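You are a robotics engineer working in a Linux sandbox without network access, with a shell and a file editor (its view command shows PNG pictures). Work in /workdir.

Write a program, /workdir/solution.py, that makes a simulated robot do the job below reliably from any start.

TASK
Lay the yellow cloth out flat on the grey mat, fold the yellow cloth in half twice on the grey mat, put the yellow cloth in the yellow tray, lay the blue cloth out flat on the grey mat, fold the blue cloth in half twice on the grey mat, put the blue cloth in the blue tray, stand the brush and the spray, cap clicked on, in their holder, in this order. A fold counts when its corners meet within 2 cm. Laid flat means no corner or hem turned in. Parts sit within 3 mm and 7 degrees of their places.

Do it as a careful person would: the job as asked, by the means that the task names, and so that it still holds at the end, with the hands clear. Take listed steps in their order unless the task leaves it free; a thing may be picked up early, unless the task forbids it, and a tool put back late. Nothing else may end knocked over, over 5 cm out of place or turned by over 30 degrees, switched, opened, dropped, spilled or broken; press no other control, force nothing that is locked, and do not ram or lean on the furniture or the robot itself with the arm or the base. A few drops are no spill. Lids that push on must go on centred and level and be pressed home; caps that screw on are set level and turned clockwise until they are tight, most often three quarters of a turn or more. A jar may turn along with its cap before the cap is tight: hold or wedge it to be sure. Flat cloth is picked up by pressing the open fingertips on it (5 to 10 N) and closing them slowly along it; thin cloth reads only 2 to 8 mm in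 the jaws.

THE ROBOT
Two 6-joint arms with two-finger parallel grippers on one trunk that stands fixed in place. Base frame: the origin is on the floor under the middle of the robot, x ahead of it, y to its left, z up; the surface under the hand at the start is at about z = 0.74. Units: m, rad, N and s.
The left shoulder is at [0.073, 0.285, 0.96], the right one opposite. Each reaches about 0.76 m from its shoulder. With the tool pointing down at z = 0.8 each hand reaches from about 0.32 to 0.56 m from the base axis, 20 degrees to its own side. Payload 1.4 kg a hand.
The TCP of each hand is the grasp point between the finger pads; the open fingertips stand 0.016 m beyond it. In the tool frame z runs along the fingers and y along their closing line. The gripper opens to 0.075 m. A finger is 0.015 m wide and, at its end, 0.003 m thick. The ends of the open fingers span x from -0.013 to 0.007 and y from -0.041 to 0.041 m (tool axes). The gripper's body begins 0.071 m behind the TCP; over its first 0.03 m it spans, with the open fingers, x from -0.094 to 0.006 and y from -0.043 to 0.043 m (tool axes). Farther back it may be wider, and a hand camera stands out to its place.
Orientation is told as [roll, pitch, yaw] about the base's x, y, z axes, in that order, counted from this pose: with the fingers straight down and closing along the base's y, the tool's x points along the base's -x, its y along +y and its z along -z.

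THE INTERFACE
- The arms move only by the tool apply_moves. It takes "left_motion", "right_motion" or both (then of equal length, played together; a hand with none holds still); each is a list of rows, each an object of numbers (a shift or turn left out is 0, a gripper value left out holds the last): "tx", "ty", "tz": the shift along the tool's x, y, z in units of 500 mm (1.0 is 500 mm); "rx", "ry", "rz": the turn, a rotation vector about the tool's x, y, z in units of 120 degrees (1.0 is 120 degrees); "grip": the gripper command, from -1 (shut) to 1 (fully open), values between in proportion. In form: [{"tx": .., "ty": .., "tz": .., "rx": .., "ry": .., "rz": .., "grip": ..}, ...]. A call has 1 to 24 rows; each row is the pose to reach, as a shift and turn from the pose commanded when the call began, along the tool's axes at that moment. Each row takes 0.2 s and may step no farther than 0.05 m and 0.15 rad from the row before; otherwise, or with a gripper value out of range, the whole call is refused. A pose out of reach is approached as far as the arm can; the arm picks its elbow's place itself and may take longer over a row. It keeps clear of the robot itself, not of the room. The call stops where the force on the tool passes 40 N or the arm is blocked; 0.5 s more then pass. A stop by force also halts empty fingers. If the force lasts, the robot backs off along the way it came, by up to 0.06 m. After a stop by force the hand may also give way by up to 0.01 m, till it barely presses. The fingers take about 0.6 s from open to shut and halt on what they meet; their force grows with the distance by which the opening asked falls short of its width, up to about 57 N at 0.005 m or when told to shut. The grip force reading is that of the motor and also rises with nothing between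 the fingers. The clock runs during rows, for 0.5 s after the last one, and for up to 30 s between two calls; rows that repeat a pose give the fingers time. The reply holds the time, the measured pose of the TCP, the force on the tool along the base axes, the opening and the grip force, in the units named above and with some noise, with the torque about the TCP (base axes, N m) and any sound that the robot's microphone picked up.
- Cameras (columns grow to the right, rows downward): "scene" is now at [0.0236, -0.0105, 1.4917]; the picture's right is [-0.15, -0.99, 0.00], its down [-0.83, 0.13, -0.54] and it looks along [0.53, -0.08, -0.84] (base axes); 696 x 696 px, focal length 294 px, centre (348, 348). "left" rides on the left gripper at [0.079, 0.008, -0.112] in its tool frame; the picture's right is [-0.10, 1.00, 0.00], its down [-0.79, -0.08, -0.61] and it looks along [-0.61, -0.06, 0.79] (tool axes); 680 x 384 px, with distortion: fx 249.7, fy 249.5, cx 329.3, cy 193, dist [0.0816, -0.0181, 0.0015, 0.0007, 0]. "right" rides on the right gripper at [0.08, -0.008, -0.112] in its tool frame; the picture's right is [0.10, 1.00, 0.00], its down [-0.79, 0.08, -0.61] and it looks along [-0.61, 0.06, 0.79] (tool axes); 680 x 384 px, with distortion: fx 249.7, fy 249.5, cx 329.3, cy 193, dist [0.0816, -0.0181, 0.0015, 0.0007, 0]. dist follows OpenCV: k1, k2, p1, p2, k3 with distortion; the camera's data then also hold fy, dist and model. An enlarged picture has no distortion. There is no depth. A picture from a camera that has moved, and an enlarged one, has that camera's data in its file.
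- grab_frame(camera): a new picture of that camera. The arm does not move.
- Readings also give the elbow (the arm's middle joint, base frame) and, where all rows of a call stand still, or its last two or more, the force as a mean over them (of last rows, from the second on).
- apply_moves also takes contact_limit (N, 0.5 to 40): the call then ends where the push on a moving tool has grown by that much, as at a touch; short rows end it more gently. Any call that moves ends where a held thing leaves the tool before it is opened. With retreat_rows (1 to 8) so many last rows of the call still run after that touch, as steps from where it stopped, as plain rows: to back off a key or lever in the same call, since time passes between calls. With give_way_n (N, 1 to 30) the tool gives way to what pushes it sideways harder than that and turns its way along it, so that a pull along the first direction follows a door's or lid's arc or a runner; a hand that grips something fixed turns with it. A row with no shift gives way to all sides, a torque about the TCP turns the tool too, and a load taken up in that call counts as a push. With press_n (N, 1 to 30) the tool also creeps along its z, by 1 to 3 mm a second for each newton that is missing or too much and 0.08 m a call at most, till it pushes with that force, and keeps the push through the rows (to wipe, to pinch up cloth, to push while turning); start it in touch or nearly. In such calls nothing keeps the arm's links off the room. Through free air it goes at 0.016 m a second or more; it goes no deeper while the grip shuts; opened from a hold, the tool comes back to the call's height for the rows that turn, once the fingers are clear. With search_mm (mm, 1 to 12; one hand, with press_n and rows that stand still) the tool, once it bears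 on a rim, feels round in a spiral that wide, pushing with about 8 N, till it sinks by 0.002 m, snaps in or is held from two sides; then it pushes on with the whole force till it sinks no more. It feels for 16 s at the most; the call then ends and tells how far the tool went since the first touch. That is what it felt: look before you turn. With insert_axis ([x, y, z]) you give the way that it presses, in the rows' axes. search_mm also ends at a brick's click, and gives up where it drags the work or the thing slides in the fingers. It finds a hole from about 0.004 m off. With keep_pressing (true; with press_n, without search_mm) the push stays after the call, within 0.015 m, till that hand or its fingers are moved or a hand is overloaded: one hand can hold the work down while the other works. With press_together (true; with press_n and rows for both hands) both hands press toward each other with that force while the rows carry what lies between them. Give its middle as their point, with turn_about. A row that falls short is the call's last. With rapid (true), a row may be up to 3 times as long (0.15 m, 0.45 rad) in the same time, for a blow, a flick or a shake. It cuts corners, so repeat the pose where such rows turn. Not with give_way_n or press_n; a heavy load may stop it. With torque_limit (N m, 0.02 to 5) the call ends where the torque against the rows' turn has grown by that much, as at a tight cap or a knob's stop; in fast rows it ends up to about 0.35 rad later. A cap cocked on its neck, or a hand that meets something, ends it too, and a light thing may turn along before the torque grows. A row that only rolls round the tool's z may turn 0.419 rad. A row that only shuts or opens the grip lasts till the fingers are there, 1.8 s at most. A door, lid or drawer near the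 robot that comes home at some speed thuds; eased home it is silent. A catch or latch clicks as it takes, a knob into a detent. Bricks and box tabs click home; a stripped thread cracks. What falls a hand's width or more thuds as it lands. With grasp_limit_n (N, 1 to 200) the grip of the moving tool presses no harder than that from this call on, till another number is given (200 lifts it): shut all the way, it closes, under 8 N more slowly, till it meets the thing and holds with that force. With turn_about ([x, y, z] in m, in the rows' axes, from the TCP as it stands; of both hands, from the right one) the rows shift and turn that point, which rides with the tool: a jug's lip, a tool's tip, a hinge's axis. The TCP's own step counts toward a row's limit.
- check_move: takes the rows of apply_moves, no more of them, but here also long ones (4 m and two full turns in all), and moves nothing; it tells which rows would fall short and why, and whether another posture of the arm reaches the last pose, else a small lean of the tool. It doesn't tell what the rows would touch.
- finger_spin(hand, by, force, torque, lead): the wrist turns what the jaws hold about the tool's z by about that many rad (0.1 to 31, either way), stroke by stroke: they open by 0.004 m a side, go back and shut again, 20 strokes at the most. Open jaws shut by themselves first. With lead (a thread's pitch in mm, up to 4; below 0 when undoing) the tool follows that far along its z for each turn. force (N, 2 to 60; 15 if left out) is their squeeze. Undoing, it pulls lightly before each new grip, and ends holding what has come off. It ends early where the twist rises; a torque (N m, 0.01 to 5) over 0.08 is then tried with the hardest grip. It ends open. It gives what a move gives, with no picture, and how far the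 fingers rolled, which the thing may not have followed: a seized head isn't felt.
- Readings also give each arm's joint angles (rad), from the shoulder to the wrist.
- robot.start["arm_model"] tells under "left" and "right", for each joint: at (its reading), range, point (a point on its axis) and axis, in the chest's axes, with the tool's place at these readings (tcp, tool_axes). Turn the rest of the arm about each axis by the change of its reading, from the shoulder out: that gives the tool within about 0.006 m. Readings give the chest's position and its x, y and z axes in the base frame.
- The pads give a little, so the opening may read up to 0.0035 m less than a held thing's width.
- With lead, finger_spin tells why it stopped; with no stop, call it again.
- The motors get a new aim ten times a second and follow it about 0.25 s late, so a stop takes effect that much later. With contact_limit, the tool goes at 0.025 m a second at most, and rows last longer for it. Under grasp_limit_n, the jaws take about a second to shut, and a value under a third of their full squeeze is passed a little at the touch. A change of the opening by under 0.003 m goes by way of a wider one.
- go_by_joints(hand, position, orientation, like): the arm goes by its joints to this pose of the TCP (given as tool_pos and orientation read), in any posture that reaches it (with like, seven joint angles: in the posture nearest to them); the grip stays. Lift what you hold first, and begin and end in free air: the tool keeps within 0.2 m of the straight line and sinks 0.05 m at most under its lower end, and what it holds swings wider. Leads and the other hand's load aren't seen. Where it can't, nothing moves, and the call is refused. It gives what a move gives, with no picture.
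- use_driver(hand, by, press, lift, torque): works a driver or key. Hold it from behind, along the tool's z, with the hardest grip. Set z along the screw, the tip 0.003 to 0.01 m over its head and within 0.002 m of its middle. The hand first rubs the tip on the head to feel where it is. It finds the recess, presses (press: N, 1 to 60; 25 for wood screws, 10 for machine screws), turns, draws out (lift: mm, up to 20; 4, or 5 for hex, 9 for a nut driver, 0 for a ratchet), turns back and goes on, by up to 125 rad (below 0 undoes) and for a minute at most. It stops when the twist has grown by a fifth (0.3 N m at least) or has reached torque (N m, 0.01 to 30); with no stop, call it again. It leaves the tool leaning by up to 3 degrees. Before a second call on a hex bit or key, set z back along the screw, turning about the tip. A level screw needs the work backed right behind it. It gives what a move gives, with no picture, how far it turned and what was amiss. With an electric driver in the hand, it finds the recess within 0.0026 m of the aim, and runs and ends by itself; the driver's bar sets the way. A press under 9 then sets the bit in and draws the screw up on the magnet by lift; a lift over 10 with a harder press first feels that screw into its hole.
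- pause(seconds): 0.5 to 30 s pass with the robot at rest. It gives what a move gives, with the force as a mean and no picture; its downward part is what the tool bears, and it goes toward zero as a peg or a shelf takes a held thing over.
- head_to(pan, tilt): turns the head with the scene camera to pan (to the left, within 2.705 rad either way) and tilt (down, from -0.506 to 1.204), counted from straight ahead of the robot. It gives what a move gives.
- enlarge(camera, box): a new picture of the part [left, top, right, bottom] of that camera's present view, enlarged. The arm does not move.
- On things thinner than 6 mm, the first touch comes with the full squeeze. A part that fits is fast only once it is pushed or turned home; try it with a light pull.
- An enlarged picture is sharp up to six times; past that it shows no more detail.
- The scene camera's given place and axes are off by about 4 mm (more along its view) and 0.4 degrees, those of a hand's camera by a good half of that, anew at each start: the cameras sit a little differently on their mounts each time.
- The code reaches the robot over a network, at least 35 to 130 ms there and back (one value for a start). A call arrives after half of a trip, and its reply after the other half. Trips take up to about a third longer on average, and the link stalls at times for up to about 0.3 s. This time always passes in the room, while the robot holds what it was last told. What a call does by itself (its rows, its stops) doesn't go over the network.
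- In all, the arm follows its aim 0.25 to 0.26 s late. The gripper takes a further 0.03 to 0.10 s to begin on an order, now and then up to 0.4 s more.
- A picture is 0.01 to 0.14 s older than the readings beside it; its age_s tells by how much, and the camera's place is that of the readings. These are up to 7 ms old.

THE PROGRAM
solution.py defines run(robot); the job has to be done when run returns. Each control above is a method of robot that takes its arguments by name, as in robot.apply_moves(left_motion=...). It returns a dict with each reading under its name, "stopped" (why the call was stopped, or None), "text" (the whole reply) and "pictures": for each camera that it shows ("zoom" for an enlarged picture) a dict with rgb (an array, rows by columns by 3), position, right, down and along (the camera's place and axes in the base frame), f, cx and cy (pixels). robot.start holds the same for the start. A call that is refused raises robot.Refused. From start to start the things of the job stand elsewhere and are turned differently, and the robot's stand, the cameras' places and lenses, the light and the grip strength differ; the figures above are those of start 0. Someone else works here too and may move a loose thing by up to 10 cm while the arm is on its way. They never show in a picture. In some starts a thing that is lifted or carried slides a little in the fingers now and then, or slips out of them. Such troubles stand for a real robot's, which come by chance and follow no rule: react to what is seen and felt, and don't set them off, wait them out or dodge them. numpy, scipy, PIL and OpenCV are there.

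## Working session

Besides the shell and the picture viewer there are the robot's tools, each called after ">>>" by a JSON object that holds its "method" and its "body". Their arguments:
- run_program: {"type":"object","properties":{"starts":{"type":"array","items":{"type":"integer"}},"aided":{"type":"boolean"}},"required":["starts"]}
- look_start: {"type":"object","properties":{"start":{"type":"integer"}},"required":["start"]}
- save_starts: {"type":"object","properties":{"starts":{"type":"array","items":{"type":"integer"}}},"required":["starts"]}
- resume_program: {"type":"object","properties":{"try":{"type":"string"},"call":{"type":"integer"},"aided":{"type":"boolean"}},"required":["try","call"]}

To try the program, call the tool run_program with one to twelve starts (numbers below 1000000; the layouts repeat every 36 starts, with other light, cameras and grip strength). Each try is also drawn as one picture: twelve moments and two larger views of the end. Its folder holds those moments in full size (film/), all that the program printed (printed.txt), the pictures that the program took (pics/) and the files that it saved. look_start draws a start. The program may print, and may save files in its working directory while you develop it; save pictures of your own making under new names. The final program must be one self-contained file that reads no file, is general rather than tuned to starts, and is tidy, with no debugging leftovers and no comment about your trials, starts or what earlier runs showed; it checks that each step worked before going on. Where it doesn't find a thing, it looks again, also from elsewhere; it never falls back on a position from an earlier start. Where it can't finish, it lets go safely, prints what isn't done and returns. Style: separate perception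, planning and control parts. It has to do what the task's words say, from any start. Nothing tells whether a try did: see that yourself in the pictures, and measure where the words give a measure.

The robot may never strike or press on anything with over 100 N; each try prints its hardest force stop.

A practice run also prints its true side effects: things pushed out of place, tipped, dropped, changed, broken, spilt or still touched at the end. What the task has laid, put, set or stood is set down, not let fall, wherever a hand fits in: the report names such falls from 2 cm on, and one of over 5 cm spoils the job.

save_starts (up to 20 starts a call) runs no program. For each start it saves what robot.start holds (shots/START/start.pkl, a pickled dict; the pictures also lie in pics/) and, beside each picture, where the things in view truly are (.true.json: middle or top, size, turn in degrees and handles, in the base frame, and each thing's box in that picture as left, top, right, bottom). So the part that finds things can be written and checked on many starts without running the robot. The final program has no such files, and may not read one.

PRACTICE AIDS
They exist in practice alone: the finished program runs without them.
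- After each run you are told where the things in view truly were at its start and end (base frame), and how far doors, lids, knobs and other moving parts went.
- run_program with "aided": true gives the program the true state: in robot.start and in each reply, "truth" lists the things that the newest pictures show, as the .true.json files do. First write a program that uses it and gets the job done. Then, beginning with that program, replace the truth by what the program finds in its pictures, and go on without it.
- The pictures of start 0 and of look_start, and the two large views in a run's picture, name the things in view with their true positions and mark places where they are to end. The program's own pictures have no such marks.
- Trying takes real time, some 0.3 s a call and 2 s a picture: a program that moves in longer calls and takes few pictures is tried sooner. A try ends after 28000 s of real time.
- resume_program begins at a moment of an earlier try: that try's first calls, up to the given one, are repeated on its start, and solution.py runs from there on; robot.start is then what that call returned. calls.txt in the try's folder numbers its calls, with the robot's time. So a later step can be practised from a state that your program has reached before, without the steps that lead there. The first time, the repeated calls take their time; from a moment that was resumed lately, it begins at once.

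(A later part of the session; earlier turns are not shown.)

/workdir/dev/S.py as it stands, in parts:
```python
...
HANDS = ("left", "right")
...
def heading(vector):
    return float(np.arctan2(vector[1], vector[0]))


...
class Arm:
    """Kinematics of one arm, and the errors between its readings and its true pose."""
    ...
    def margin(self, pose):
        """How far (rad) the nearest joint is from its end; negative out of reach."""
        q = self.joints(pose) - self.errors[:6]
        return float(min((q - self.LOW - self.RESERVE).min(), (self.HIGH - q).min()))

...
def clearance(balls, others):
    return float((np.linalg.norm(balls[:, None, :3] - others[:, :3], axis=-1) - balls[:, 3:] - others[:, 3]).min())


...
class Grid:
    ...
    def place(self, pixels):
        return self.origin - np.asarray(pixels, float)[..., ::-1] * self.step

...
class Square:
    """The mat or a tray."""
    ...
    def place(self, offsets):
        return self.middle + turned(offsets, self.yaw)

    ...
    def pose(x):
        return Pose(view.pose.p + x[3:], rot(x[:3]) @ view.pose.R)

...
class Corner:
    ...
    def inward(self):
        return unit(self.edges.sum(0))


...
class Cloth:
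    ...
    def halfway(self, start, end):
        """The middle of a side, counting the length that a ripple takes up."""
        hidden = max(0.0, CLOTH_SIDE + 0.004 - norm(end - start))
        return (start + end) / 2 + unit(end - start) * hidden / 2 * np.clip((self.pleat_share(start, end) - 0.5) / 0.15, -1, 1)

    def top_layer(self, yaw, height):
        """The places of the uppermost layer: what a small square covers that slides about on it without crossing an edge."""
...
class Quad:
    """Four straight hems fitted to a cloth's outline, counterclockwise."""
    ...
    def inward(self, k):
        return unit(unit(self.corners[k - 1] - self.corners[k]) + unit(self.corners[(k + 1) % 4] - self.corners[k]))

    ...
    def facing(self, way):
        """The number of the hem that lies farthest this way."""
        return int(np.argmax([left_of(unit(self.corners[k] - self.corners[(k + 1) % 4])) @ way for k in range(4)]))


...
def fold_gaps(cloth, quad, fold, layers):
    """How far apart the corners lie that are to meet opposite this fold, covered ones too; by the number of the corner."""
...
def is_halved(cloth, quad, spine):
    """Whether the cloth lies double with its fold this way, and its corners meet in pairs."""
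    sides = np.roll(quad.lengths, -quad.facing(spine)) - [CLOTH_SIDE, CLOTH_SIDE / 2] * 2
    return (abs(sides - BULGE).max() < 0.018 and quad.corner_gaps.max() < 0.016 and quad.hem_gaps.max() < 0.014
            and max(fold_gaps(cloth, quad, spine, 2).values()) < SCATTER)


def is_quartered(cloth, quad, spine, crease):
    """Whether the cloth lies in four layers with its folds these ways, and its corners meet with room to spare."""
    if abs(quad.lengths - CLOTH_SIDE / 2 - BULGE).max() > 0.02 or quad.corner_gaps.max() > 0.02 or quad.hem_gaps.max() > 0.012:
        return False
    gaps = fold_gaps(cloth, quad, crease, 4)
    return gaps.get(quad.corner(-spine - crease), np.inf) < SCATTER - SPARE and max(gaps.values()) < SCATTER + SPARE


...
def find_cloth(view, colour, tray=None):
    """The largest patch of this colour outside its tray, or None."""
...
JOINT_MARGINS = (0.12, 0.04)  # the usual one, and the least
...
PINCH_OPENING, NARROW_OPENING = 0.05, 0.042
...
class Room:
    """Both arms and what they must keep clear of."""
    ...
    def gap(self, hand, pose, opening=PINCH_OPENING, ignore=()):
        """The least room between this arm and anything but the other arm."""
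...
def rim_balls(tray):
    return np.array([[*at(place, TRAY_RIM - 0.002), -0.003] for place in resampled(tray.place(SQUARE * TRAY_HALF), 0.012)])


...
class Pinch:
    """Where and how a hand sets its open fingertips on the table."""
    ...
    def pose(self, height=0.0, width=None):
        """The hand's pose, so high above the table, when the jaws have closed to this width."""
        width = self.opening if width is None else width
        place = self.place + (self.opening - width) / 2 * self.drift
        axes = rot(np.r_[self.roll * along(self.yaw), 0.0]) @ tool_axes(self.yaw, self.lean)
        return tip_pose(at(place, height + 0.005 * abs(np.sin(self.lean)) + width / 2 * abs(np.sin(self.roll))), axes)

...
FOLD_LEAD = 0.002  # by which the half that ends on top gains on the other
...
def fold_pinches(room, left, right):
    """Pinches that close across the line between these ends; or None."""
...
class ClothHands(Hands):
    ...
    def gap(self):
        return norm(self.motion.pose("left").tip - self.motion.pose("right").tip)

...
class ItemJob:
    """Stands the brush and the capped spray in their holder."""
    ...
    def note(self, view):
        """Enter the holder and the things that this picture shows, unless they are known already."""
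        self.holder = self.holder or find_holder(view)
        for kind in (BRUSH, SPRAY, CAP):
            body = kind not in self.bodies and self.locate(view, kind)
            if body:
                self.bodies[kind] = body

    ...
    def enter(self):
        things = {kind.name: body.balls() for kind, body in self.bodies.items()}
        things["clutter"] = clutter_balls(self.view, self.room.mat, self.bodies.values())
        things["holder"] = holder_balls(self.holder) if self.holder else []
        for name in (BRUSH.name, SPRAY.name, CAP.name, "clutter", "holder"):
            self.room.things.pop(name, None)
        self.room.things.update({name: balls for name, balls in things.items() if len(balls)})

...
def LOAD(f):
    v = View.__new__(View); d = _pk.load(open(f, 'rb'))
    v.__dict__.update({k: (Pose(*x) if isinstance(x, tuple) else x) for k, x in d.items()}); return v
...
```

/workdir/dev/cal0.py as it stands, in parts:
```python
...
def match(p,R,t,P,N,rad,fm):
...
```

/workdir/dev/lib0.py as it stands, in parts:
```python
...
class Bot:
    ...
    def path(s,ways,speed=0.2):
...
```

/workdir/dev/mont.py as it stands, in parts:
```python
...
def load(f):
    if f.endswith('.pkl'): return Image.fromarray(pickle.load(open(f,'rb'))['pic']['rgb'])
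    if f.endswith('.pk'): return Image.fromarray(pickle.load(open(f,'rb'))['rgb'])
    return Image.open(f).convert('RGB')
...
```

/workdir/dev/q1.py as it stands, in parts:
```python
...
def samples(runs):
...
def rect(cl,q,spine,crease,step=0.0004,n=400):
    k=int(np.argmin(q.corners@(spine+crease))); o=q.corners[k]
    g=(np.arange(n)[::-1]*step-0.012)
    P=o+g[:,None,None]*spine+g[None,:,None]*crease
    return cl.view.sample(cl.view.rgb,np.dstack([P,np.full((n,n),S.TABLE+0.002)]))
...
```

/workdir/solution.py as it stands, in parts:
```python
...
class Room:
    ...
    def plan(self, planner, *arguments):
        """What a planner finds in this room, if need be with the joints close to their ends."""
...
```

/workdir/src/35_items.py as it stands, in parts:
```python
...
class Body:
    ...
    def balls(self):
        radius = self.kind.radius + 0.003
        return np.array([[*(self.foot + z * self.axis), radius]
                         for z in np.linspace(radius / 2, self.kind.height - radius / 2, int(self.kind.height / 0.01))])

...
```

```bash
cd /workdir && cat > /tmp/t2.py <<'EOF'
import sys,pickle; sys.path.insert(0,'/workdir/dev')
from t_feas import *
d=pickle.load(open('/workdir/cal/121.pk','rb'))
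mat=Square(*d['mat']); room=Room({h:Arm(h) for h in HANDS},mat)
for h in HANDS: room.arms[h].errors=d[h]
tray=Square(mat.place([0.142,0.272]),0.0)
room.things['t']=rim_balls(tray)
room.things['t2']=rim_balls(Square(mat.place([0.139,-0.272]),0.0))
class M: pass
it=ItemJob.__new__(ItemJob); it.room=room; it.holder=None; it.bodies={}; it.misses=Counter()
it.view=LOAD('/workdir/runs/071_start121/d001_items.pk'); it.note(it.view); it.enter()
for k,b in room.things.items(): print(k,len(b),b.min(0).round(3),b.max(0).round(3))
cv2.imwrite('/tmp/a.png',it.view.rgb[...,::-1])
for f in ('d024_hang',):
  v=LOAD(f'/workdir/runs/071_start121/{f}.pk')
  cloth=find_cloth(v,'yellow',tray) or find_cloth(v,'blue'); quad=Quad(cloth)
  for room.joint_margin in JOINT_MARGINS:
    far_left, near_left, near_right, far_right = np.roll(quad.corners, -quad.facing(np.array([0.0, 1.0])), 0)
    ends=np.array([cloth.halfway(near_left, far_left), cloth.halfway(near_right, far_right)]) - [FOLD_LEAD, 0.0]
    pinches = fold_pinches(room, *ends)
    print(f,ends.round(3).tolist(),pinches and [p.lean for p in pinches.values()])
    for lean in np.arange(0.3,0.95,0.1):
      p=Pinch(ends[1]+[0,0.014],np.pi/2,lean,NARROW_OPENING)
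      print(round(lean,1),[round(room.arms['right'].margin(q),3) for q in (p.pose(),p.pose(0.04))],round(room.gap('right',p.pose()),3),{k:round(clearance(room.arms['right'].balls(p.pose(),0.05),b),3) for k,b in room.things.items()})
EOF
python3 /tmp/t2.py; cat src/35_items.py | sed -n '/def clutter_balls/,$p'
```

```text
t 59 [ 0.593  0.291  0.758 -0.003] [ 0.769  0.467  0.758 -0.003]
t2 59 [ 0.59  -0.253  0.758 -0.003] [ 0.766 -0.077  0.758 -0.003]
brush 9 [ 0.438 -0.278  0.747  0.014] [ 0.438 -0.278  0.827  0.014]
spray 9 [ 0.41  -0.393  0.75   0.019] [ 0.41  -0.393  0.826  0.019]
cap 2 [ 0.409 -0.227  0.747  0.014] [ 0.409 -0.227  0.761  0.014]
clutter 16 [ 0.521 -0.475  0.75   0.008] [ 0.617 -0.443  0.75   0.008]
holder 26 [ 0.515 -0.353  0.76   0.001] [ 0.601 -0.312  0.76   0.001]
d024_hang [[0.534, 0.231], [0.538, -0.025]] [np.float64(0.19999999999999984), np.float64(0.6999999999999996)]
0.3 [-0.087, -0.087] 0.062 {'t': 0.26, 't2': 0.062, 'brush': 0.15, 'spray': 0.259, 'cap': 0.148, 'clutter': 0.306, 'holder': 0.185}
0.4 [-0.087, -0.087] 0.059 {'t': 0.274, 't2': 0.059, 'brush': 0.141, 'spray': 0.251, 'cap': 0.138, 'clutter': 0.294, 'holder': 0.172}
0.5 [0.018, -0.053] 0.055 {'t': 0.288, 't2': 0.055, 'brush': 0.135, 'spray': 0.243, 'cap': 0.129, 'clutter': 0.283, 'holder': 0.16}
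0.6 [0.163, 0.114] 0.046 {'t': 0.301, 't2': 0.051, 'brush': 0.129, 'spray': 0.237, 'cap': 0.121, 'clutter': 0.274, 'holder': 0.15}
0.7 [0.275, 0.239] 0.032 {'t': 0.305, 't2': 0.043, 'brush': 0.125, 'spray': 0.233, 'cap': 0.115, 'clutter': 0.267, 'holder': 0.142}
0.8 [0.366, 0.341] 0.018 {'t': 0.305, 't2': 0.037, 'brush': 0.122, 'spray': 0.229, 'cap': 0.111, 'clutter': 0.261, 'holder': 0.136}
0.9 [0.442, 0.427] 0.004 {'t': 0.305, 't2': 0.033, 'brush': 0.119, 'spray': 0.221, 'cap': 0.109, 'clutter': 0.258, 'holder': 0.133}
d024_hang [[0.534, 0.231], [0.538, -0.025]] [np.float64(0.19999999999999984), np.float64(0.5999999999999998)]
0.3 [-0.087, -0.087] 0.062 {'t': 0.26, 't2': 0.062, 'brush': 0.15, 'spray': 0.259, 'cap': 0.148, 'clutter': 0.306, 'holder': 0.185}
0.4 [-0.087, -0.087] 0.059 {'t': 0.274, 't2': 0.059, 'brush': 0.141, 'spray': 0.251, 'cap': 0.138, 'clutter': 0.294, 'holder': 0.172}
0.5 [0.018, -0.053] 0.055 {'t': 0.288, 't2': 0.055, 'brush': 0.135, 'spray': 0.243, 'cap': 0.129, 'clutter': 0.283, 'holder': 0.16}
0.6 [0.163, 0.114] 0.046 {'t': 0.301, 't2': 0.051, 'brush': 0.129, 'spray': 0.237, 'cap': 0.121, 'clutter': 0.274, 'holder': 0.15}
0.7 [0.275, 0.239] 0.032 {'t': 0.305, 't2': 0.043, 'brush': 0.125, 'spray': 0.233, 'cap': 0.115, 'clutter': 0.267, 'holder': 0.142}
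0.8 [0.366, 0.341] 0.018 {'t': 0.305, 't2': 0.037, 'brush': 0.122, 'spray': 0.229, 'cap': 0.111, 'clutter': 0.261, 'holder': 0.136}
0.9 [0.442, 0.427] 0.004 {'t': 0.305, 't2': 0.033, 'brush': 0.119, 'spray': 0.221, 'cap': 0.109, 'clutter': 0.258, 'holder': 0.133}
def clutter_balls(view, mat, known):
    """Low balls for whatever dark thing lies on the table beyond the trays, besides the known ones."""
    mask = item_mask(view, "black")
    for body in known:
        mask &= 1 - hull_mask(view, body.box(0.006))
    grid = Grid(view.on_level(np.array(mask.shape[::-1]) / 2), 0.3, 0.008)
    points = grid.points(0.01)[view.sample(cv2.erode(mask, np.ones((7, 7), np.uint8)), grid.points(0.01)) > 0]
    points = points[points[:, 1] < mat.middle[1] - 0.44]
    return np.c_[points, np.full(len(points), 0.008)]
```

View /tmp/a.png

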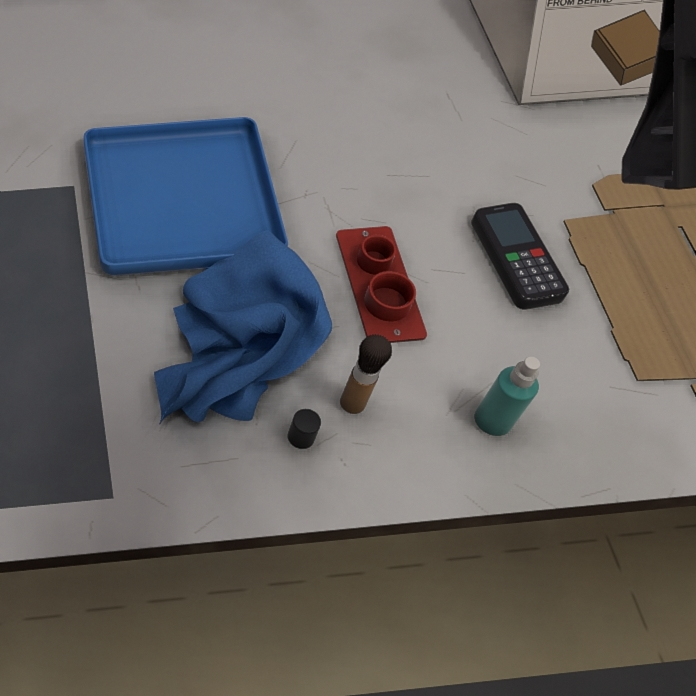

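```bash
cd /workdir && cat >> /tmp/t2.py <<'EOF'
for f in ('d024_hang','d030_hang','d034_hang','d036_hang'):
  v=LOAD(f'/workdir/runs/071_start121/{f}.pk')
  cloth=find_cloth(v,'yellow',tray); quad=Quad(cloth)
  print(f,bool(room.plan(plan_first_fold,cloth,quad,tray)))
EOF
python3 /tmp/t2.py | tail -4; ls runs/071_start121/*.py; diff <(sed -n '/^def plan_second_fold/,/^# ---/p' runs/071_start121/solution.py) <(sed -n '/^def plan_second_fold/,/^# ---/p' solution.py)
```

```text
d024_hang True
d030_hang True
d034_hang True
d036_hang True
runs/071_start121/solution.py
25,26c25
<     diagonal = max((unit(turned(c, tray.yaw)) for c in SQUARE), key=lambda way: way @ unit(tray.middle - corner - 0.1 * inward))
<     onward = turned(diagonal, STOW_BEND * np.sign(wrap(heading(diagonal) - heading(tray.middle - corner))))
---
>     onward = max((unit(turned(c, tray.yaw)) for c in SQUARE), key=lambda way: way @ unit(tray.middle - corner - 0.1 * inward))
28c27
<     end = tray.middle + diagonal * (CLOTH_SIDE / 8 ** 0.5 - held + 0.008)
---
>     end = tray.middle + onward * (CLOTH_SIDE / 8 ** 0.5 - held + 0.024)
31c30
<         route = [(start - 0.015 * inward, STOW_HEIGHT, 0.0), (end - 0.17 * onward, STOW_HEIGHT, turn),
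---
>         route = [(start - 0.015 * inward, STOW_HEIGHT, 0.0), (end - 0.2 * onward, STOW_HEIGHT, turn),
```

```bash
cd /workdir && (timeout 560 python3 dev/t_feas.py 0.527 0.533 0.54 0.545 > /tmp/f1.txt 2>&1 &  timeout 560 python3 dev/t_feas.py 0.377 0.39 0.427 0.44 0.477 0.49 > /tmp/f2.txt 2>&1; wait); cat /tmp/f1.txt /tmp/f2.txt | cut -c1-250
```

```text
[ 0.527 -0.04 ] | f1 1.0 [-0.09 -0.03] r 0.2 endtilt 39 wipe [('r', 0.1)] st (45, 0.5) | f1 1.0 [-0.09  0.03] l 0.6 endtilt -39 wipe [('l', 0.1)] st (-45, 0.3) 3s
[0.527 0.01 ] | f1 1.0 [-0.09 -0.03] r 0.4 endtilt 39 wipe [('r', 0.1)] st (45, 0.4) | f1 1.0 [-0.09  0.03] l 0.4 endtilt -39 wipe [('l', 0.1)] st (-45, 0.4) 3s
[0.527 0.06 ] | f1 1.0 [-0.09  0.03] l 0.7 endtilt 33 wipe [('l', 0.1)] st (45, 0.2) | f1 1.0 [-0.09  0.03] l 0.2 endtilt -39 wipe [('l', 0.1)] st (-45, 0.5) 3s
[0.527 0.11 ] | f1 1.0 [-0.09  0.03] l 0.6 endtilt 39 wipe [('l', 0.1)] st (45, 0.1) | f1 1.0 [-0.09  0.  ] l 0.1 endtilt -39 wipe [('l', 0.1)] st (-45, 0.6) 3s
[0.527 0.16 ] | f1 1.0 [-0.09  0.03] l 0.4 endtilt 39 wipe [('l', 0.1)] st (45, 0.1) | f1 1.0 [-0.09 -0.03] l 0.1 endtilt -39 wipe [('l', 0.1)] st (-45, 0.7) 2s
[ 0.533 -0.04 ] | f1 1.0 [-0.09 -0.03] r 0.3 endtilt 39 wipe [('r', 0.1)] st (45, 0.5) | f1 1.0 [-0.09  0.03] l 0.6 endtilt -39 wipe [('l', 0.1)] st (-45, 0.3) 3s
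[0.533 0.01 ] | f1 1.0 [-0.09 -0.03] r 0.5 endtilt 39 wipe [('r', 0.1)] st (45, 0.4) | f1 1.0 [-0.09  0.03] l 0.4 endtilt -39 wipe [('l', 0.1)] st (-45, 0.4) 3s
[0.533 0.06 ] | f1 1.0 [-0.09  0.03] l 0.6 endtilt 25 wipe [('l', 0.1)] st (45, 0.2) | f1 1.0 [-0.09  0.03] l 0.2 endtilt -39 wipe [('l', 0.1)] st (-45, 0.6) 3s
[0.533 0.11 ] | f1 1.0 [-0.09  0.03] l 0.6 endtilt 39 wipe [('l', 0.1)] st (45, 0.1) | f1 1.0 [-0.09  0.  ] l 0.1 endtilt -39 wipe [('l', 0.1)] st (-45, 0.6) 3s
[0.533 0.16 ] | f1 None | f1 None 0s
[ 0.54 -0.04] | f1 1.0 [-0.09 -0.03] r 0.3 endtilt 39 wipe [('r', 0.1)] st (45, 0.5) | f1 1.0 [-0.09  0.03] l 0.6 endtilt -39 wipe [('l', 0.1)] st (-45, 0.3) 2s
[0.54 0.01] | f1 1.0 [-0.09 -0.03] r 0.5 endtilt 39 wipe [('r', 0.1)] st (45, 0.4) | f1 1.0 [-0.09  0.03] l 0.4 endtilt -39 wipe [('l', 0.1)] st (-45, 0.5) 3s
[0.54 0.06] | f1 1.0 [-0.09  0.03] l 0.6 endtilt 25 wipe [('l', 0.1)] st (45, 0.2) | f1 1.0 [-0.09  0.03] l 0.2 endtilt -39 wipe [('l', 0.1)] st (-45, 0.6) 3s
[0.54 0.11] | f1 1.0 [-0.09  0.03] l 0.5 endtilt 33 wipe [('l', 0.1)] st (45, 0.1) | f1 1.0 [-0.09  0.03] l 0.1 endtilt -39 wipe [('l', 0.1)] st (-45, 0.7) 3s
[0.54 0.16] | f1 None | f1 None 0s
[ 0.545 -0.04 ] | f1 1.0 [-0.09 -0.03] r 0.3 endtilt 39 wipe [('r', 0.1)] st (45, 0.5) | f1 1.0 [-0.09  0.03] l 0.7 endtilt -33 wipe [('l', 0.1)] st (-45, 0.4) 2s
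[0.545 0.01 ] | f1 1.0 [-0.09 -0.03] r 0.5 endtilt 39 wipe [('r', 0.1)] st (45, 0.4) | f1 1.0 [-0.09  0.03] l 0.4 endtilt -39 wipe [('l', 0.1)] st (-45, 0.5) 2s
[0.545 0.06 ] | f1 1.0 [-0.09  0.03] l 0.7 endtilt 25 wipe [('l', 0.1)] st (45, 0.2) | f1 1.0 [-0.09  0.03] l 0.2 endtilt -39 wipe [('l', 0.1)] st (-45, 0.6) 2s
[0.545 0.11 ] | f1 1.0 [-0.09  0.03] l 0.6 endtilt 33 wipe [('l', 0.1)] st (45, 0.1) | f1 1.0 [-0.09  0.03] l 0.1 endtilt -39 wipe [('l', 0.1)] st (-45, 0.7) 2s
[0.545 0.16 ] | f1 None | f1 None 0s
[ 0.377 -0.04 ] | f1 0.5 [ 0.   -0.03] r 0.1 endtilt 39 wipe [('r', 0.1)] st (45, 0.3) | f1 0.5 [0.   0.03] l 0.4 endtilt -39 wipe [('l', 0.1)] st (-45, 0.1) 6s
[0.377 0.01 ] | f1 0.5 [ 0.   -0.03] r 0.2 endtilt 39 wipe [('r', 0.1)] st (45, 0.2) | f1 0.5 [0.   0.03] l 0.1 endtilt -39 wipe [('l', 0.1)] st (-45, 0.2) 4s
[0.377 0.06 ] | f1 0.5 [ 0.03 -0.03] r 0.6 endtilt 39 wipe [('r', 0.1)] st (45, 0.2) | f1 0.5 [ 0. -0.] l 0.1 endtilt -39 wipe [('l', 0.1)] st (-45, 0.3) 4s
[0.377 0.11 ] | f1 0.5 [0.03 0.03] l 0.5 endtilt 39 wipe [('l', 0.1)] st (45, 0.1) | f1 0.5 [ 0.   -0.03] l 0.1 endtilt -39 wipe [('l', 0.1)] st (-45, 0.4) 4s
[0.377 0.16 ] | f1 0.5 [0.   0.03] l 0.3 endtilt 39 wipe [('l', 0.1)] st (45, 0.1) | f1 0.5 [ 0.   -0.03] l 0.1 endtilt -39 wipe [('l', 0.1)] st (-45, 0.5) 3s
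[ 0.39 -0.04] | f1 0.5 [ 0.   -0.03] r 0.1 endtilt 39 wipe [('r', 0.1)] st (45, 0.4) | f1 0.5 [0.   0.03] l 0.4 endtilt -39 wipe [('l', 0.1)] st (-45, 0.2) 4s
[0.39 0.01] | f1 0.5 [ 0.   -0.03] r 0.3 endtilt 39 wipe [('r', 0.1)] st (45, 0.2) | f1 0.5 [0.   0.03] l 0.2 endtilt -39 wipe [('l', 0.1)] st (-45, 0.3) 3s
[0.39 0.06] | f1 0.5 [ 0.   -0.03] r 0.6 endtilt 33 wipe [('r', 0.1)] st (45, 0.1) | f1 0.5 [0. 0.] l 0.1 endtilt -39 wipe [('l', 0.1)] st (-45, 0.3) 3s
[0.39 0.11] | f1 0.5 [0.   0.03] l 0.5 endtilt 39 wipe [('l', 0.1)] st (45, 0.1) | f1 0.5 [ 0.   -0.03] l 0.1 endtilt -39 wipe [('l', 0.1)] st (-45, 0.4) 3s
[0.39 0.16] | f1 0.5 [0.   0.03] l 0.3 endtilt 39 wipe [('l', 0.1)] st (45, 0.1) | f1 0.5 [ 0.   -0.03] l 0.1 endtilt -39 wipe [('l', 0.1)] st (-45, 0.5) 3s
[ 0.427 -0.04 ] | f1 1.0 [ 0.   -0.03] r 0.2 endtilt 39 wipe [('r', 0.1)] st (45, 0.5) | f1 1.0 [0.   0.03] l 0.6 endtilt -39 wipe [('l', 0.1)] st (-45, 0.3) 5s
[0.427 0.01 ] | f1 1.0 [ 0.   -0.03] r 0.4 endtilt 39 wipe [('r', 0.1)] st (45, 0.3) | f1 1.0 [0.   0.03] l 0.3 endtilt -39 wipe [('l', 0.1)] st (-45, 0.4) 4s
[0.427 0.06 ] | f1 1.0 [ 0.   -0.03] r 0.7 endtilt 33 wipe [('r', 0.1)] st (45, 0.2) | f1 1.0 [0.   0.03] l 0.1 endtilt -39 wipe [('l', 0.1)] st (-45, 0.5) 4s
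[0.427 0.11 ] | f1 1.0 [0.   0.03] l 0.6 endtilt 39 wipe [('l', 0.1)] st (45, 0.1) | f1 1.0 [0. 0.] l 0.1 endtilt -39 wipe [('l', 0.1)] st (-45, 0.6) 4s
[0.427 0.16 ] | f1 1.0 [0.   0.03] l 0.4 endtilt 39 wipe [('l', 0.1)] st (45, 0.1) | f1 1.0 [ 0.   -0.03] l 0.1 endtilt -39 wipe [('l', 0.1)] st (-45, 0.6) 3s
[ 0.44 -0.04] | f1 1.0 [ 0.   -0.03] r 0.3 endtilt 39 wipe [('r', 0.1)] st (45, 0.5) | f1 0.5 [-0.06  0.03] l 0.4 endtilt -39 wipe [('l', 0.1)] st (-45, 0.1) 5s
[0.44 0.01] | f1 1.0 [ 0.   -0.03] r 0.5 endtilt 39 wipe [('r', 0.1)] st (45, 0.4) | f1 1.0 [0.   0.03] l 0.4 endtilt -39 wipe [('l', 0.1)] st (-45, 0.4) 6s
[0.44 0.06] | f1 0.5 [-0.03 -0.03] r 0.6 endtilt 39 wipe [('r', 0.1)] st (45, 0.2) | f1 1.0 [0.   0.03] l 0.2 endtilt -39 wipe [('l', 0.1)] st (-45, 0.5) 4s
[0.44 0.11] | f1 0.5 [-0.06  0.03] l 0.5 endtilt 39 wipe [('l', 0.1)] st (45, 0.1) | f1 1.0 [0. 0.] l 0.1 endtilt -39 wipe [('l', 0.1)] st (-45, 0.6) 4s
[0.44 0.16] | f1 1.0 [0.   0.03] l 0.4 endtilt 39 wipe [('l', 0.1)] st (45, 0.1) | f1 1.0 [ 0.   -0.03] l 0.1 endtilt -39 wipe [('l', 0.1)] st (-45, 0.7) 3s
[ 0.477 -0.04 ] | f1 1.0 [-0.03 -0.03] r 0.3 endtilt 39 wipe [('r', 0.1)] st (45, 0.5) | f1 0.5 [-0.09  0.03] l 0.4 endtilt -39 wipe [('l', 0.1)] st (-45, 0.1) 4s
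[0.477 0.01 ] | f1 1.0 [-0.03 -0.03] r 0.5 endtilt 39 wipe [('r', 0.1)] st (45, 0.4) | f1 1.0 [-0.03  0.03] l 0.4 endtilt -39 wipe [('l', 0.1)] st (-45, 0.4) 4s
[0.477 0.06 ] | f1 0.5 [-0.09 -0.03] r 0.5 endtilt 39 wipe [('r', 0.1)] st (45, 0.1) | f1 1.0 [-0.03  0.03] l 0.2 endtilt -39 wipe [('l', 0.1)] st (-45, 0.6) 4s
[0.477 0.11 ] | f1 0.5 [-0.09  0.03] l 0.5 endtilt 39 wipe [('l', 0.1)] st (45, 0.1) | f1 1.0 [-0.03  0.03] l 0.1 endtilt -39 wipe [('l', 0.1)] st (-45, 0.7) 4s
[0.477 0.16 ] | f1 1.0 [-0.03  0.03] l 0.4 endtilt 39 wipe [('l', 0.1)] st (45, 0.1) | f1 1.0 [-0.03 -0.03] l 0.1 endtilt -39 wipe [('l', 0.1)] st (-45, 0.7) 3s
[ 0.49 -0.04] | f1 1.0 [-0.06 -0.03] r 0.2 endtilt 39 wipe [('r', 0.1)] st (45, 0.5) | f1 1.0 [-0.06  0.03] l 0.6 endtilt -39 wipe [('l', 0.1)] st (-45, 0.3) 3s
[0.49 0.01] | f1 1.0 [-0.06 -0.03] r 0.4 endtilt 39 wipe [('r', 0.1)] st (45, 0.3) | f1 1.0 [-0.06  0.03] l 0.3 endtilt -39 wipe [('l', 0.1)] st (-45, 0.4) 4s
[0.49 0.06] | f1 1.0 [-0.06 -0.03] r 0.7 endtilt 33 wipe [('r', 0.1)] st (45, 0.2) | f1 1.0 [-0.06  0.03] l 0.1 endtilt -39 wipe [('l', 0.1)] st (-45, 0.5) 4s
[0.49 0.11] | f1 0.5 [-0.09  0.03] l 0.5 endtilt 39 wipe [('l', 0.1)] st (45, 0.1) | f1 1.0 [-0.06  0.  ] l 0.1 endtilt -39 wipe [('l', 0.1)] st (-45, 0.6) 4s
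[0.49 0.16] | f1 1.0 [-0.06  0.03] l 0.4 endtilt 39 wipe [('l', 0.1)] st (45, 0.1) | f1 1.0 [-0.06 -0.03] l 0.1 endtilt -39 wipe [('l', 0.1)] st (-45, 0.6) 3s
```

```bash
cd /workdir && cat dev/q1.py; echo ------; cat dev/q6.py; echo -----; cat dev/q4.py; ls runs | grep -E "^(068|071|073)" | tr '\n' ' '
```

```text
"""Rectified quartered cloths: closed corner at the top left, open corner at the bottom right."""
import sys,glob,re,cv2,numpy as np
sys.path.insert(0,'/workdir/dev'); import S
def samples(runs):
    for run in runs:
      for d in sorted(glob.glob(f'/workdir/runs/{run}_*')):
        prev=''
        for l in open(d+'/log.txt'):
            if l.startswith('VARIANT'): var=l.split()[1:]
            if l.startswith(' fold2'): prev='f'
            m=re.match(r'SEEN (\w+) fold2 d(\d+)',l)
            if m and prev=='f':
                prev=''; v=S.LOAD(f'{d}/d{int(m.group(2))-1:03d}_fold2.pk'); cl=S.find_cloth(v,m.group(1)); q=S.Quad(cl)
                spine=np.array([1.,0]); crease=np.array([0,1. if m.group(1)=='yellow' else -1.])
                if q.lengths.max()<0.155 and q.lengths.min()>0.1: yield f'{run}_{d[-3:]} d{m.group(2)}',cl,q,spine,crease
def rect(cl,q,spine,crease,step=0.0004,n=400):
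    k=int(np.argmin(q.corners@(spine+crease))); o=q.corners[k]
    g=(np.arange(n)[::-1]*step-0.012)
    P=o+g[:,None,None]*spine+g[None,:,None]*crease
    return cl.view.sample(cl.view.rgb,np.dstack([P,np.full((n,n),S.TABLE+0.002)]))
if __name__=='__main__':
    ims=[]
    for name,cl,q,s,c in samples(sys.argv[1].split(',')):
        im=rect(cl,q,s,c).astype(np.float32); im=np.clip(im*190/np.median(im[120:280,120:280].max(-1)),0,255).astype(np.uint8)
        L=(q.lengths[[q.facing(-s),q.facing(-c),q.facing(s),q.facing(c)]]*1e3).round().astype(int)
        cv2.ellipse(im,(369,369),(50,50),0,180,270,(255,0,255),1)
        cv2.putText(im,f'{name} {L}',(3,16),0,0.55,(255,0,255),2); ims.append(im)
    a,b=map(int,sys.argv[2:4]); print(len(ims)); ims=ims[a:b]; ims+=[ims[0]*0]*(-len(ims)%4)
    cv2.imwrite('/tmp/a.png',np.vstack([np.hstack(ims[k:k+4]) for k in range(0,len(ims),4)])[...,::-1])
------
import sys,glob,re,cv2,numpy as np
sys.path.insert(0,'/workdir/dev'); import S
from scipy.spatial.distance import pdist
def stowed(runs):
  for run in runs:
    for d in sorted(glob.glob(f'/workdir/runs/{run}_*')):
        files=sorted(glob.glob(d+'/d*.pk'))
        for i,f in enumerate(files):
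            if f.endswith('_stowed.pk') and files[i-1].endswith('empty.pk'):
                col=re.search(r'SEEN (\w+) stowed d%03d'%(int(f.split('/')[-1][1:4])+1),open(d+'/log.txt').read()).group(1)
                e,v=S.LOAD(files[i-1]),S.LOAD(f)
                if e.rgb.shape==v.rgb.shape and np.allclose(e.project([[0.6,0,0.74]]),v.project([[0.6,0,0.74]]),atol=2): yield f'{run}_{d[-3:]} '+f.split('/')[-1][:4],col,e,v
if __name__=='__main__':
  ims=[]
  for name,col,e,v in stowed(sys.argv[1].split(',')):
    b,n=(np.ptp(np.log(cv2.GaussianBlur(p.rgb,(0,0),1.5)+8.0),axis=-1) for p in (e,v))
    cl=S.find_stowed_cloth(e,v,col); o=v.rgb.copy(); cv2.drawContours(o,cv2.findContours(cl.mask,0,1)[0],-1,(255,0,0),1)
    D=np.clip(128+(b-n)*600,0,255).astype(np.uint8); o=np.hstack([o,np.dstack([D]*3)]); o=cv2.resize(o,(760,380),interpolation=cv2.INTER_AREA)[30:350]; cv2.putText(o,name,(3,16),0,0.55,(255,0,255),2); ims.append(o)
  a,b=map(int,sys.argv[2:4]); print(len(ims)); ims=ims[a:b]; ims+=[ims[0]*0]*(-len(ims)%2)
  cv2.imwrite('/tmp/a.png',np.vstack([np.hstack(ims[k:k+2]) for k in range(0,len(ims),2)])[...,::-1])
-----
import sys; sys.path.insert(0,'/workdir/dev')
from q1 import *
from scipy.spatial.distance import pdist
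import time
ims=[]
for name,cl,q,s,c in samples(sys.argv[1].split(',')):
    im=rect(cl,q,s,c,0.0005,320); o=np.clip(im*170./np.median(im[120:200,120:200].max(-1)),0,255).astype(np.uint8)
    k=int(np.argmin(q.corners@(s+c))); O=q.corners[k]; px=lambda p:(int(319-((p-O)@c+0.012)/0.0005),int(319-((p-O)@s+0.012)/0.0005))
    t=time.time(); top=cl.top_layer(S.heading(q.inward(k))+np.pi/4,0.008); t=time.time()-t
    for p in top[::6]: cv2.circle(o,px(p),1,(255,255,255),-1)
    out=[]
    for j in (k,int(np.argmin(q.corners@(c-s)))):
        P=S.layer_corners(cl,top,q.inward(j)); out.append(round(pdist(P).max()*1e3))
        for p in P: cv2.circle(o,px(p),3,(255,0,0),-1)
        if j==k: d=P[0]-P[2]; T=np.linalg.norm(P[0]-S.farthest(top,c-s))
    cv2.putText(o,f'{name} {out}',(3,16),0,0.55,(255,0,255),2); cv2.putText(o,f'along {d@c*1e3:.0f} across {d@s*1e3:.0f} T {T*1e3:.0f}',(40,150),0,0.55,(255,0,255),2); ims.append(o)
a,b=map(int,sys.argv[2:4]); print(len(ims),t); ims=ims[a:b]; ims+=[ims[0]*0]*(-len(ims)%5)
cv2.imwrite('/tmp/a.png',np.vstack([np.hstack(ims[k:k+5]) for k in range(0,len(ims),5)])[...,::-1])
068_start108 068_start109 068_start110 068_start111 068_start112 068_start113 068_start114 068_start115 068_start116 068_start117 068_start118 068_start119 071_start120 071_start121 071_start122 071_start123 071_start124 071_start125 071_start126 071_start127 071_start128 071_start129 071_start130 071_start131 073_start119 
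```

```bash
cd /workdir && cat > dev/q4.py <<'EOF'
"""q4.py RUNS a b: verdicts on quartered cloths."""
import sys; sys.path.insert(0,'/workdir/dev')
from q1 import *
ims=[]
for name,cl,q,s,c in samples(sys.argv[1].split(',')):
    im=rect(cl,q,s,c,0.0005,320); o=np.clip(im*170./np.median(im[120:200,120:200].max(-1)),0,255).astype(np.uint8)
    k=int(np.argmin(q.corners@(s+c))); O=q.corners[k]; px=lambda p:(int(319-((p-O)@c+0.012)/0.0005),int(319-((p-O)@s+0.012)/0.0005))
    top=cl.top_layer(S.heading(q.inward(k))+np.pi/4,0.008)
    for p in top[::8]: cv2.circle(o,px(p),1,(255,255,255),-1)
    g=S.fold_gaps(cl,q,c,4); ok=S.is_quartered(cl,q,s,c)
    out=[round(g.get(k,1)*1e3)]+[round(v*1e3) for j,v in g.items() if j!=k]
    cv2.putText(o,f'{name} {out}',(3,16),0,0.55,(255,0,255),2); cv2.putText(o,'OK' if ok else 'NO',(100,150),0,1,(0,255,0) if ok else (255,0,0),2); ims.append(o)
a,b=map(int,sys.argv[2:4]); print(len(ims)); ims=ims[a:b]; ims+=[ims[0]*0]*(-len(ims)%5)
cv2.imwrite('/tmp/a.png',np.vstack([np.hstack(ims[k:k+5]) for k in range(0,len(ims),5)])[...,::-1])
EOF
cat > /tmp/t3.py <<'EOF'
import sys,glob,re; sys.path.insert(0,'/workdir/dev'); import S,numpy as np
for run in ('068','071'):
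  for d in sorted(glob.glob(f'/workdir/runs/{run}_*')):
    for l in open(d+'/log.txt'):
        m=re.match(r'SEEN (\w+) fold1 d(\d+)',l)
        if m:
            v=S.LOAD(f'{d}/d{int(m.group(2))-1:03d}_fold1.pk'); cl=S.find_cloth(v,m.group(1)); q=S.Quad(cl); s=np.array([1.,0])
            print(d[-3:],m.group(2),S.is_halved(cl,q,s),[round(x*1e3) for x in S.fold_gaps(cl,q,s,2).values()],(q.lengths*1e3).round(),end=' | ')
    print()
EOF
python3 /tmp/t3.py; python3 dev/q4.py 071 0 25
```

```text
108 025 True [8, 11] [135. 255. 129. 256.] | 108 043 True [3, 10] [252. 134. 258. 131.] | 108 058 True [2, 6] [258. 134. 255. 125.] | 
109 017 True [7, 12] [127. 253. 133. 259.] | 109 055 True [2, 10] [129. 252. 130. 262.] | 109 070 True [11, 7] [126. 249. 130. 256.] | 
110 061 True [11, 3] [266. 125. 255. 128.] | 
111 015 True [2, 1] [128. 254. 132. 258.] | 111 039 True [7, 4] [256. 132. 256. 132.] | 111 062 False [43, 5] [137. 262. 127. 279.] | 
112 023 True [2, 15] [263. 129. 255. 131.] | 112 046 True [3, 1] [123. 256. 131. 258.] | 112 064 True [3, 5] [126. 253. 128. 260.] | 
113 009 True [5, 8] [254. 134. 257. 132.] | 113 032 False [11, 24] [126. 258. 128. 269.] | 113 040 False [33, 2] [128. 258. 135. 274.] | 113 044 True [9, 8] [134. 253. 133. 269.] | 113 069 True [3, 3] [128. 250. 134. 263.] | 
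114 013 True [9, 3] [129. 256. 131. 260.] | 114 026 False [20, 4] [130. 253. 131. 269.] | 114 038 True [5, 8] [257. 133. 255. 133.] | 114 064 True [12, 3] [266. 134. 250. 131.] | 
115 015 True [2, 10] [133. 257. 128. 258.] | 
116 033 True [6, 2] [124. 255. 132. 255.] | 116 048 True [6, 8] [256. 129. 249. 129.] | 
117 009 True [2, 4] [255. 132. 255. 129.] | 117 022 False [2, 22] [271. 130. 255. 133.] | 117 054 True [11, 10] [258. 124. 259. 134.] | 117 071 True [4, 2] [258. 134. 255. 126.] | 
118 021 False [8, 25] [268. 129. 250. 135.] | 118 050 True [8, 1] [130. 258. 135. 258.] | 118 065 True [11, 6] [256. 129. 250. 128.] | 
119 023 True [7, 4] [128. 252. 134. 258.] | 119 043 True [8, 4] [133. 253. 131. 256.] | 
120 013 True [6, 8] [257. 133. 254. 131.] | 120 042 True [6, 3] [132. 255. 132. 259.] | 

122 013 True [5, 2] [256. 134. 258. 129.] | 122 030 True [3, 3] [257. 125. 256. 128.] | 
123 027 True [8, 4] [257. 134. 252. 124.] | 123 046 True [7, 5] [128. 254. 132. 257.] | 123 069 True [10, 10] [255. 135. 252. 128.] | 
124 013 True [8, 7] [128. 258. 134. 259.] | 124 062 True [13, 3] [261. 136. 252. 128.] | 
125 011 True [4, 2] [129. 257. 126. 255.] | 125 024 True [6, 3] [259. 133. 252. 130.] | 125 039 True [4, 7] [124. 249. 134. 265.] | 125 050 True [4, 7] [260. 130. 254. 128.] | 
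126 017 True [5, 1] [256. 131. 252. 129.] | 
127 013 True [6, 2] [131. 257. 132. 257.] | 127 030 True [7, 8] [260. 132. 254. 128.] | 127 049 False [5, 24] [272. 129. 258. 130.] | 
128 017 True [19, 11] [256. 135. 259. 131.] | 128 032 True [9, 8] [261. 134. 258. 131.] | 128 051 True [8, 7] [129. 255. 135. 262.] | 
129 011 True [10, 5] [130. 256. 135. 256.] | 129 028 False [3, 27] [258. 130. 248. 132.] | 129 047 True [10, 5] [263. 130. 254. 128.] | 129 062 True [1, 4] [127. 254. 131. 258.] | 
130 011 True [5, 8] [130. 257. 134. 262.] | 130 032 True [7, 9] [255. 137. 255. 130.] | 130 065 True [9, 1] [130. 257. 132. 261.] | 
131 011 False [24, 6] [134. 254. 128. 264.] | 131 032 False [21, 2] [131. 254. 124. 264.] | 131 055 True [4, 5] [130. 252. 131. 260.] | 
22
```

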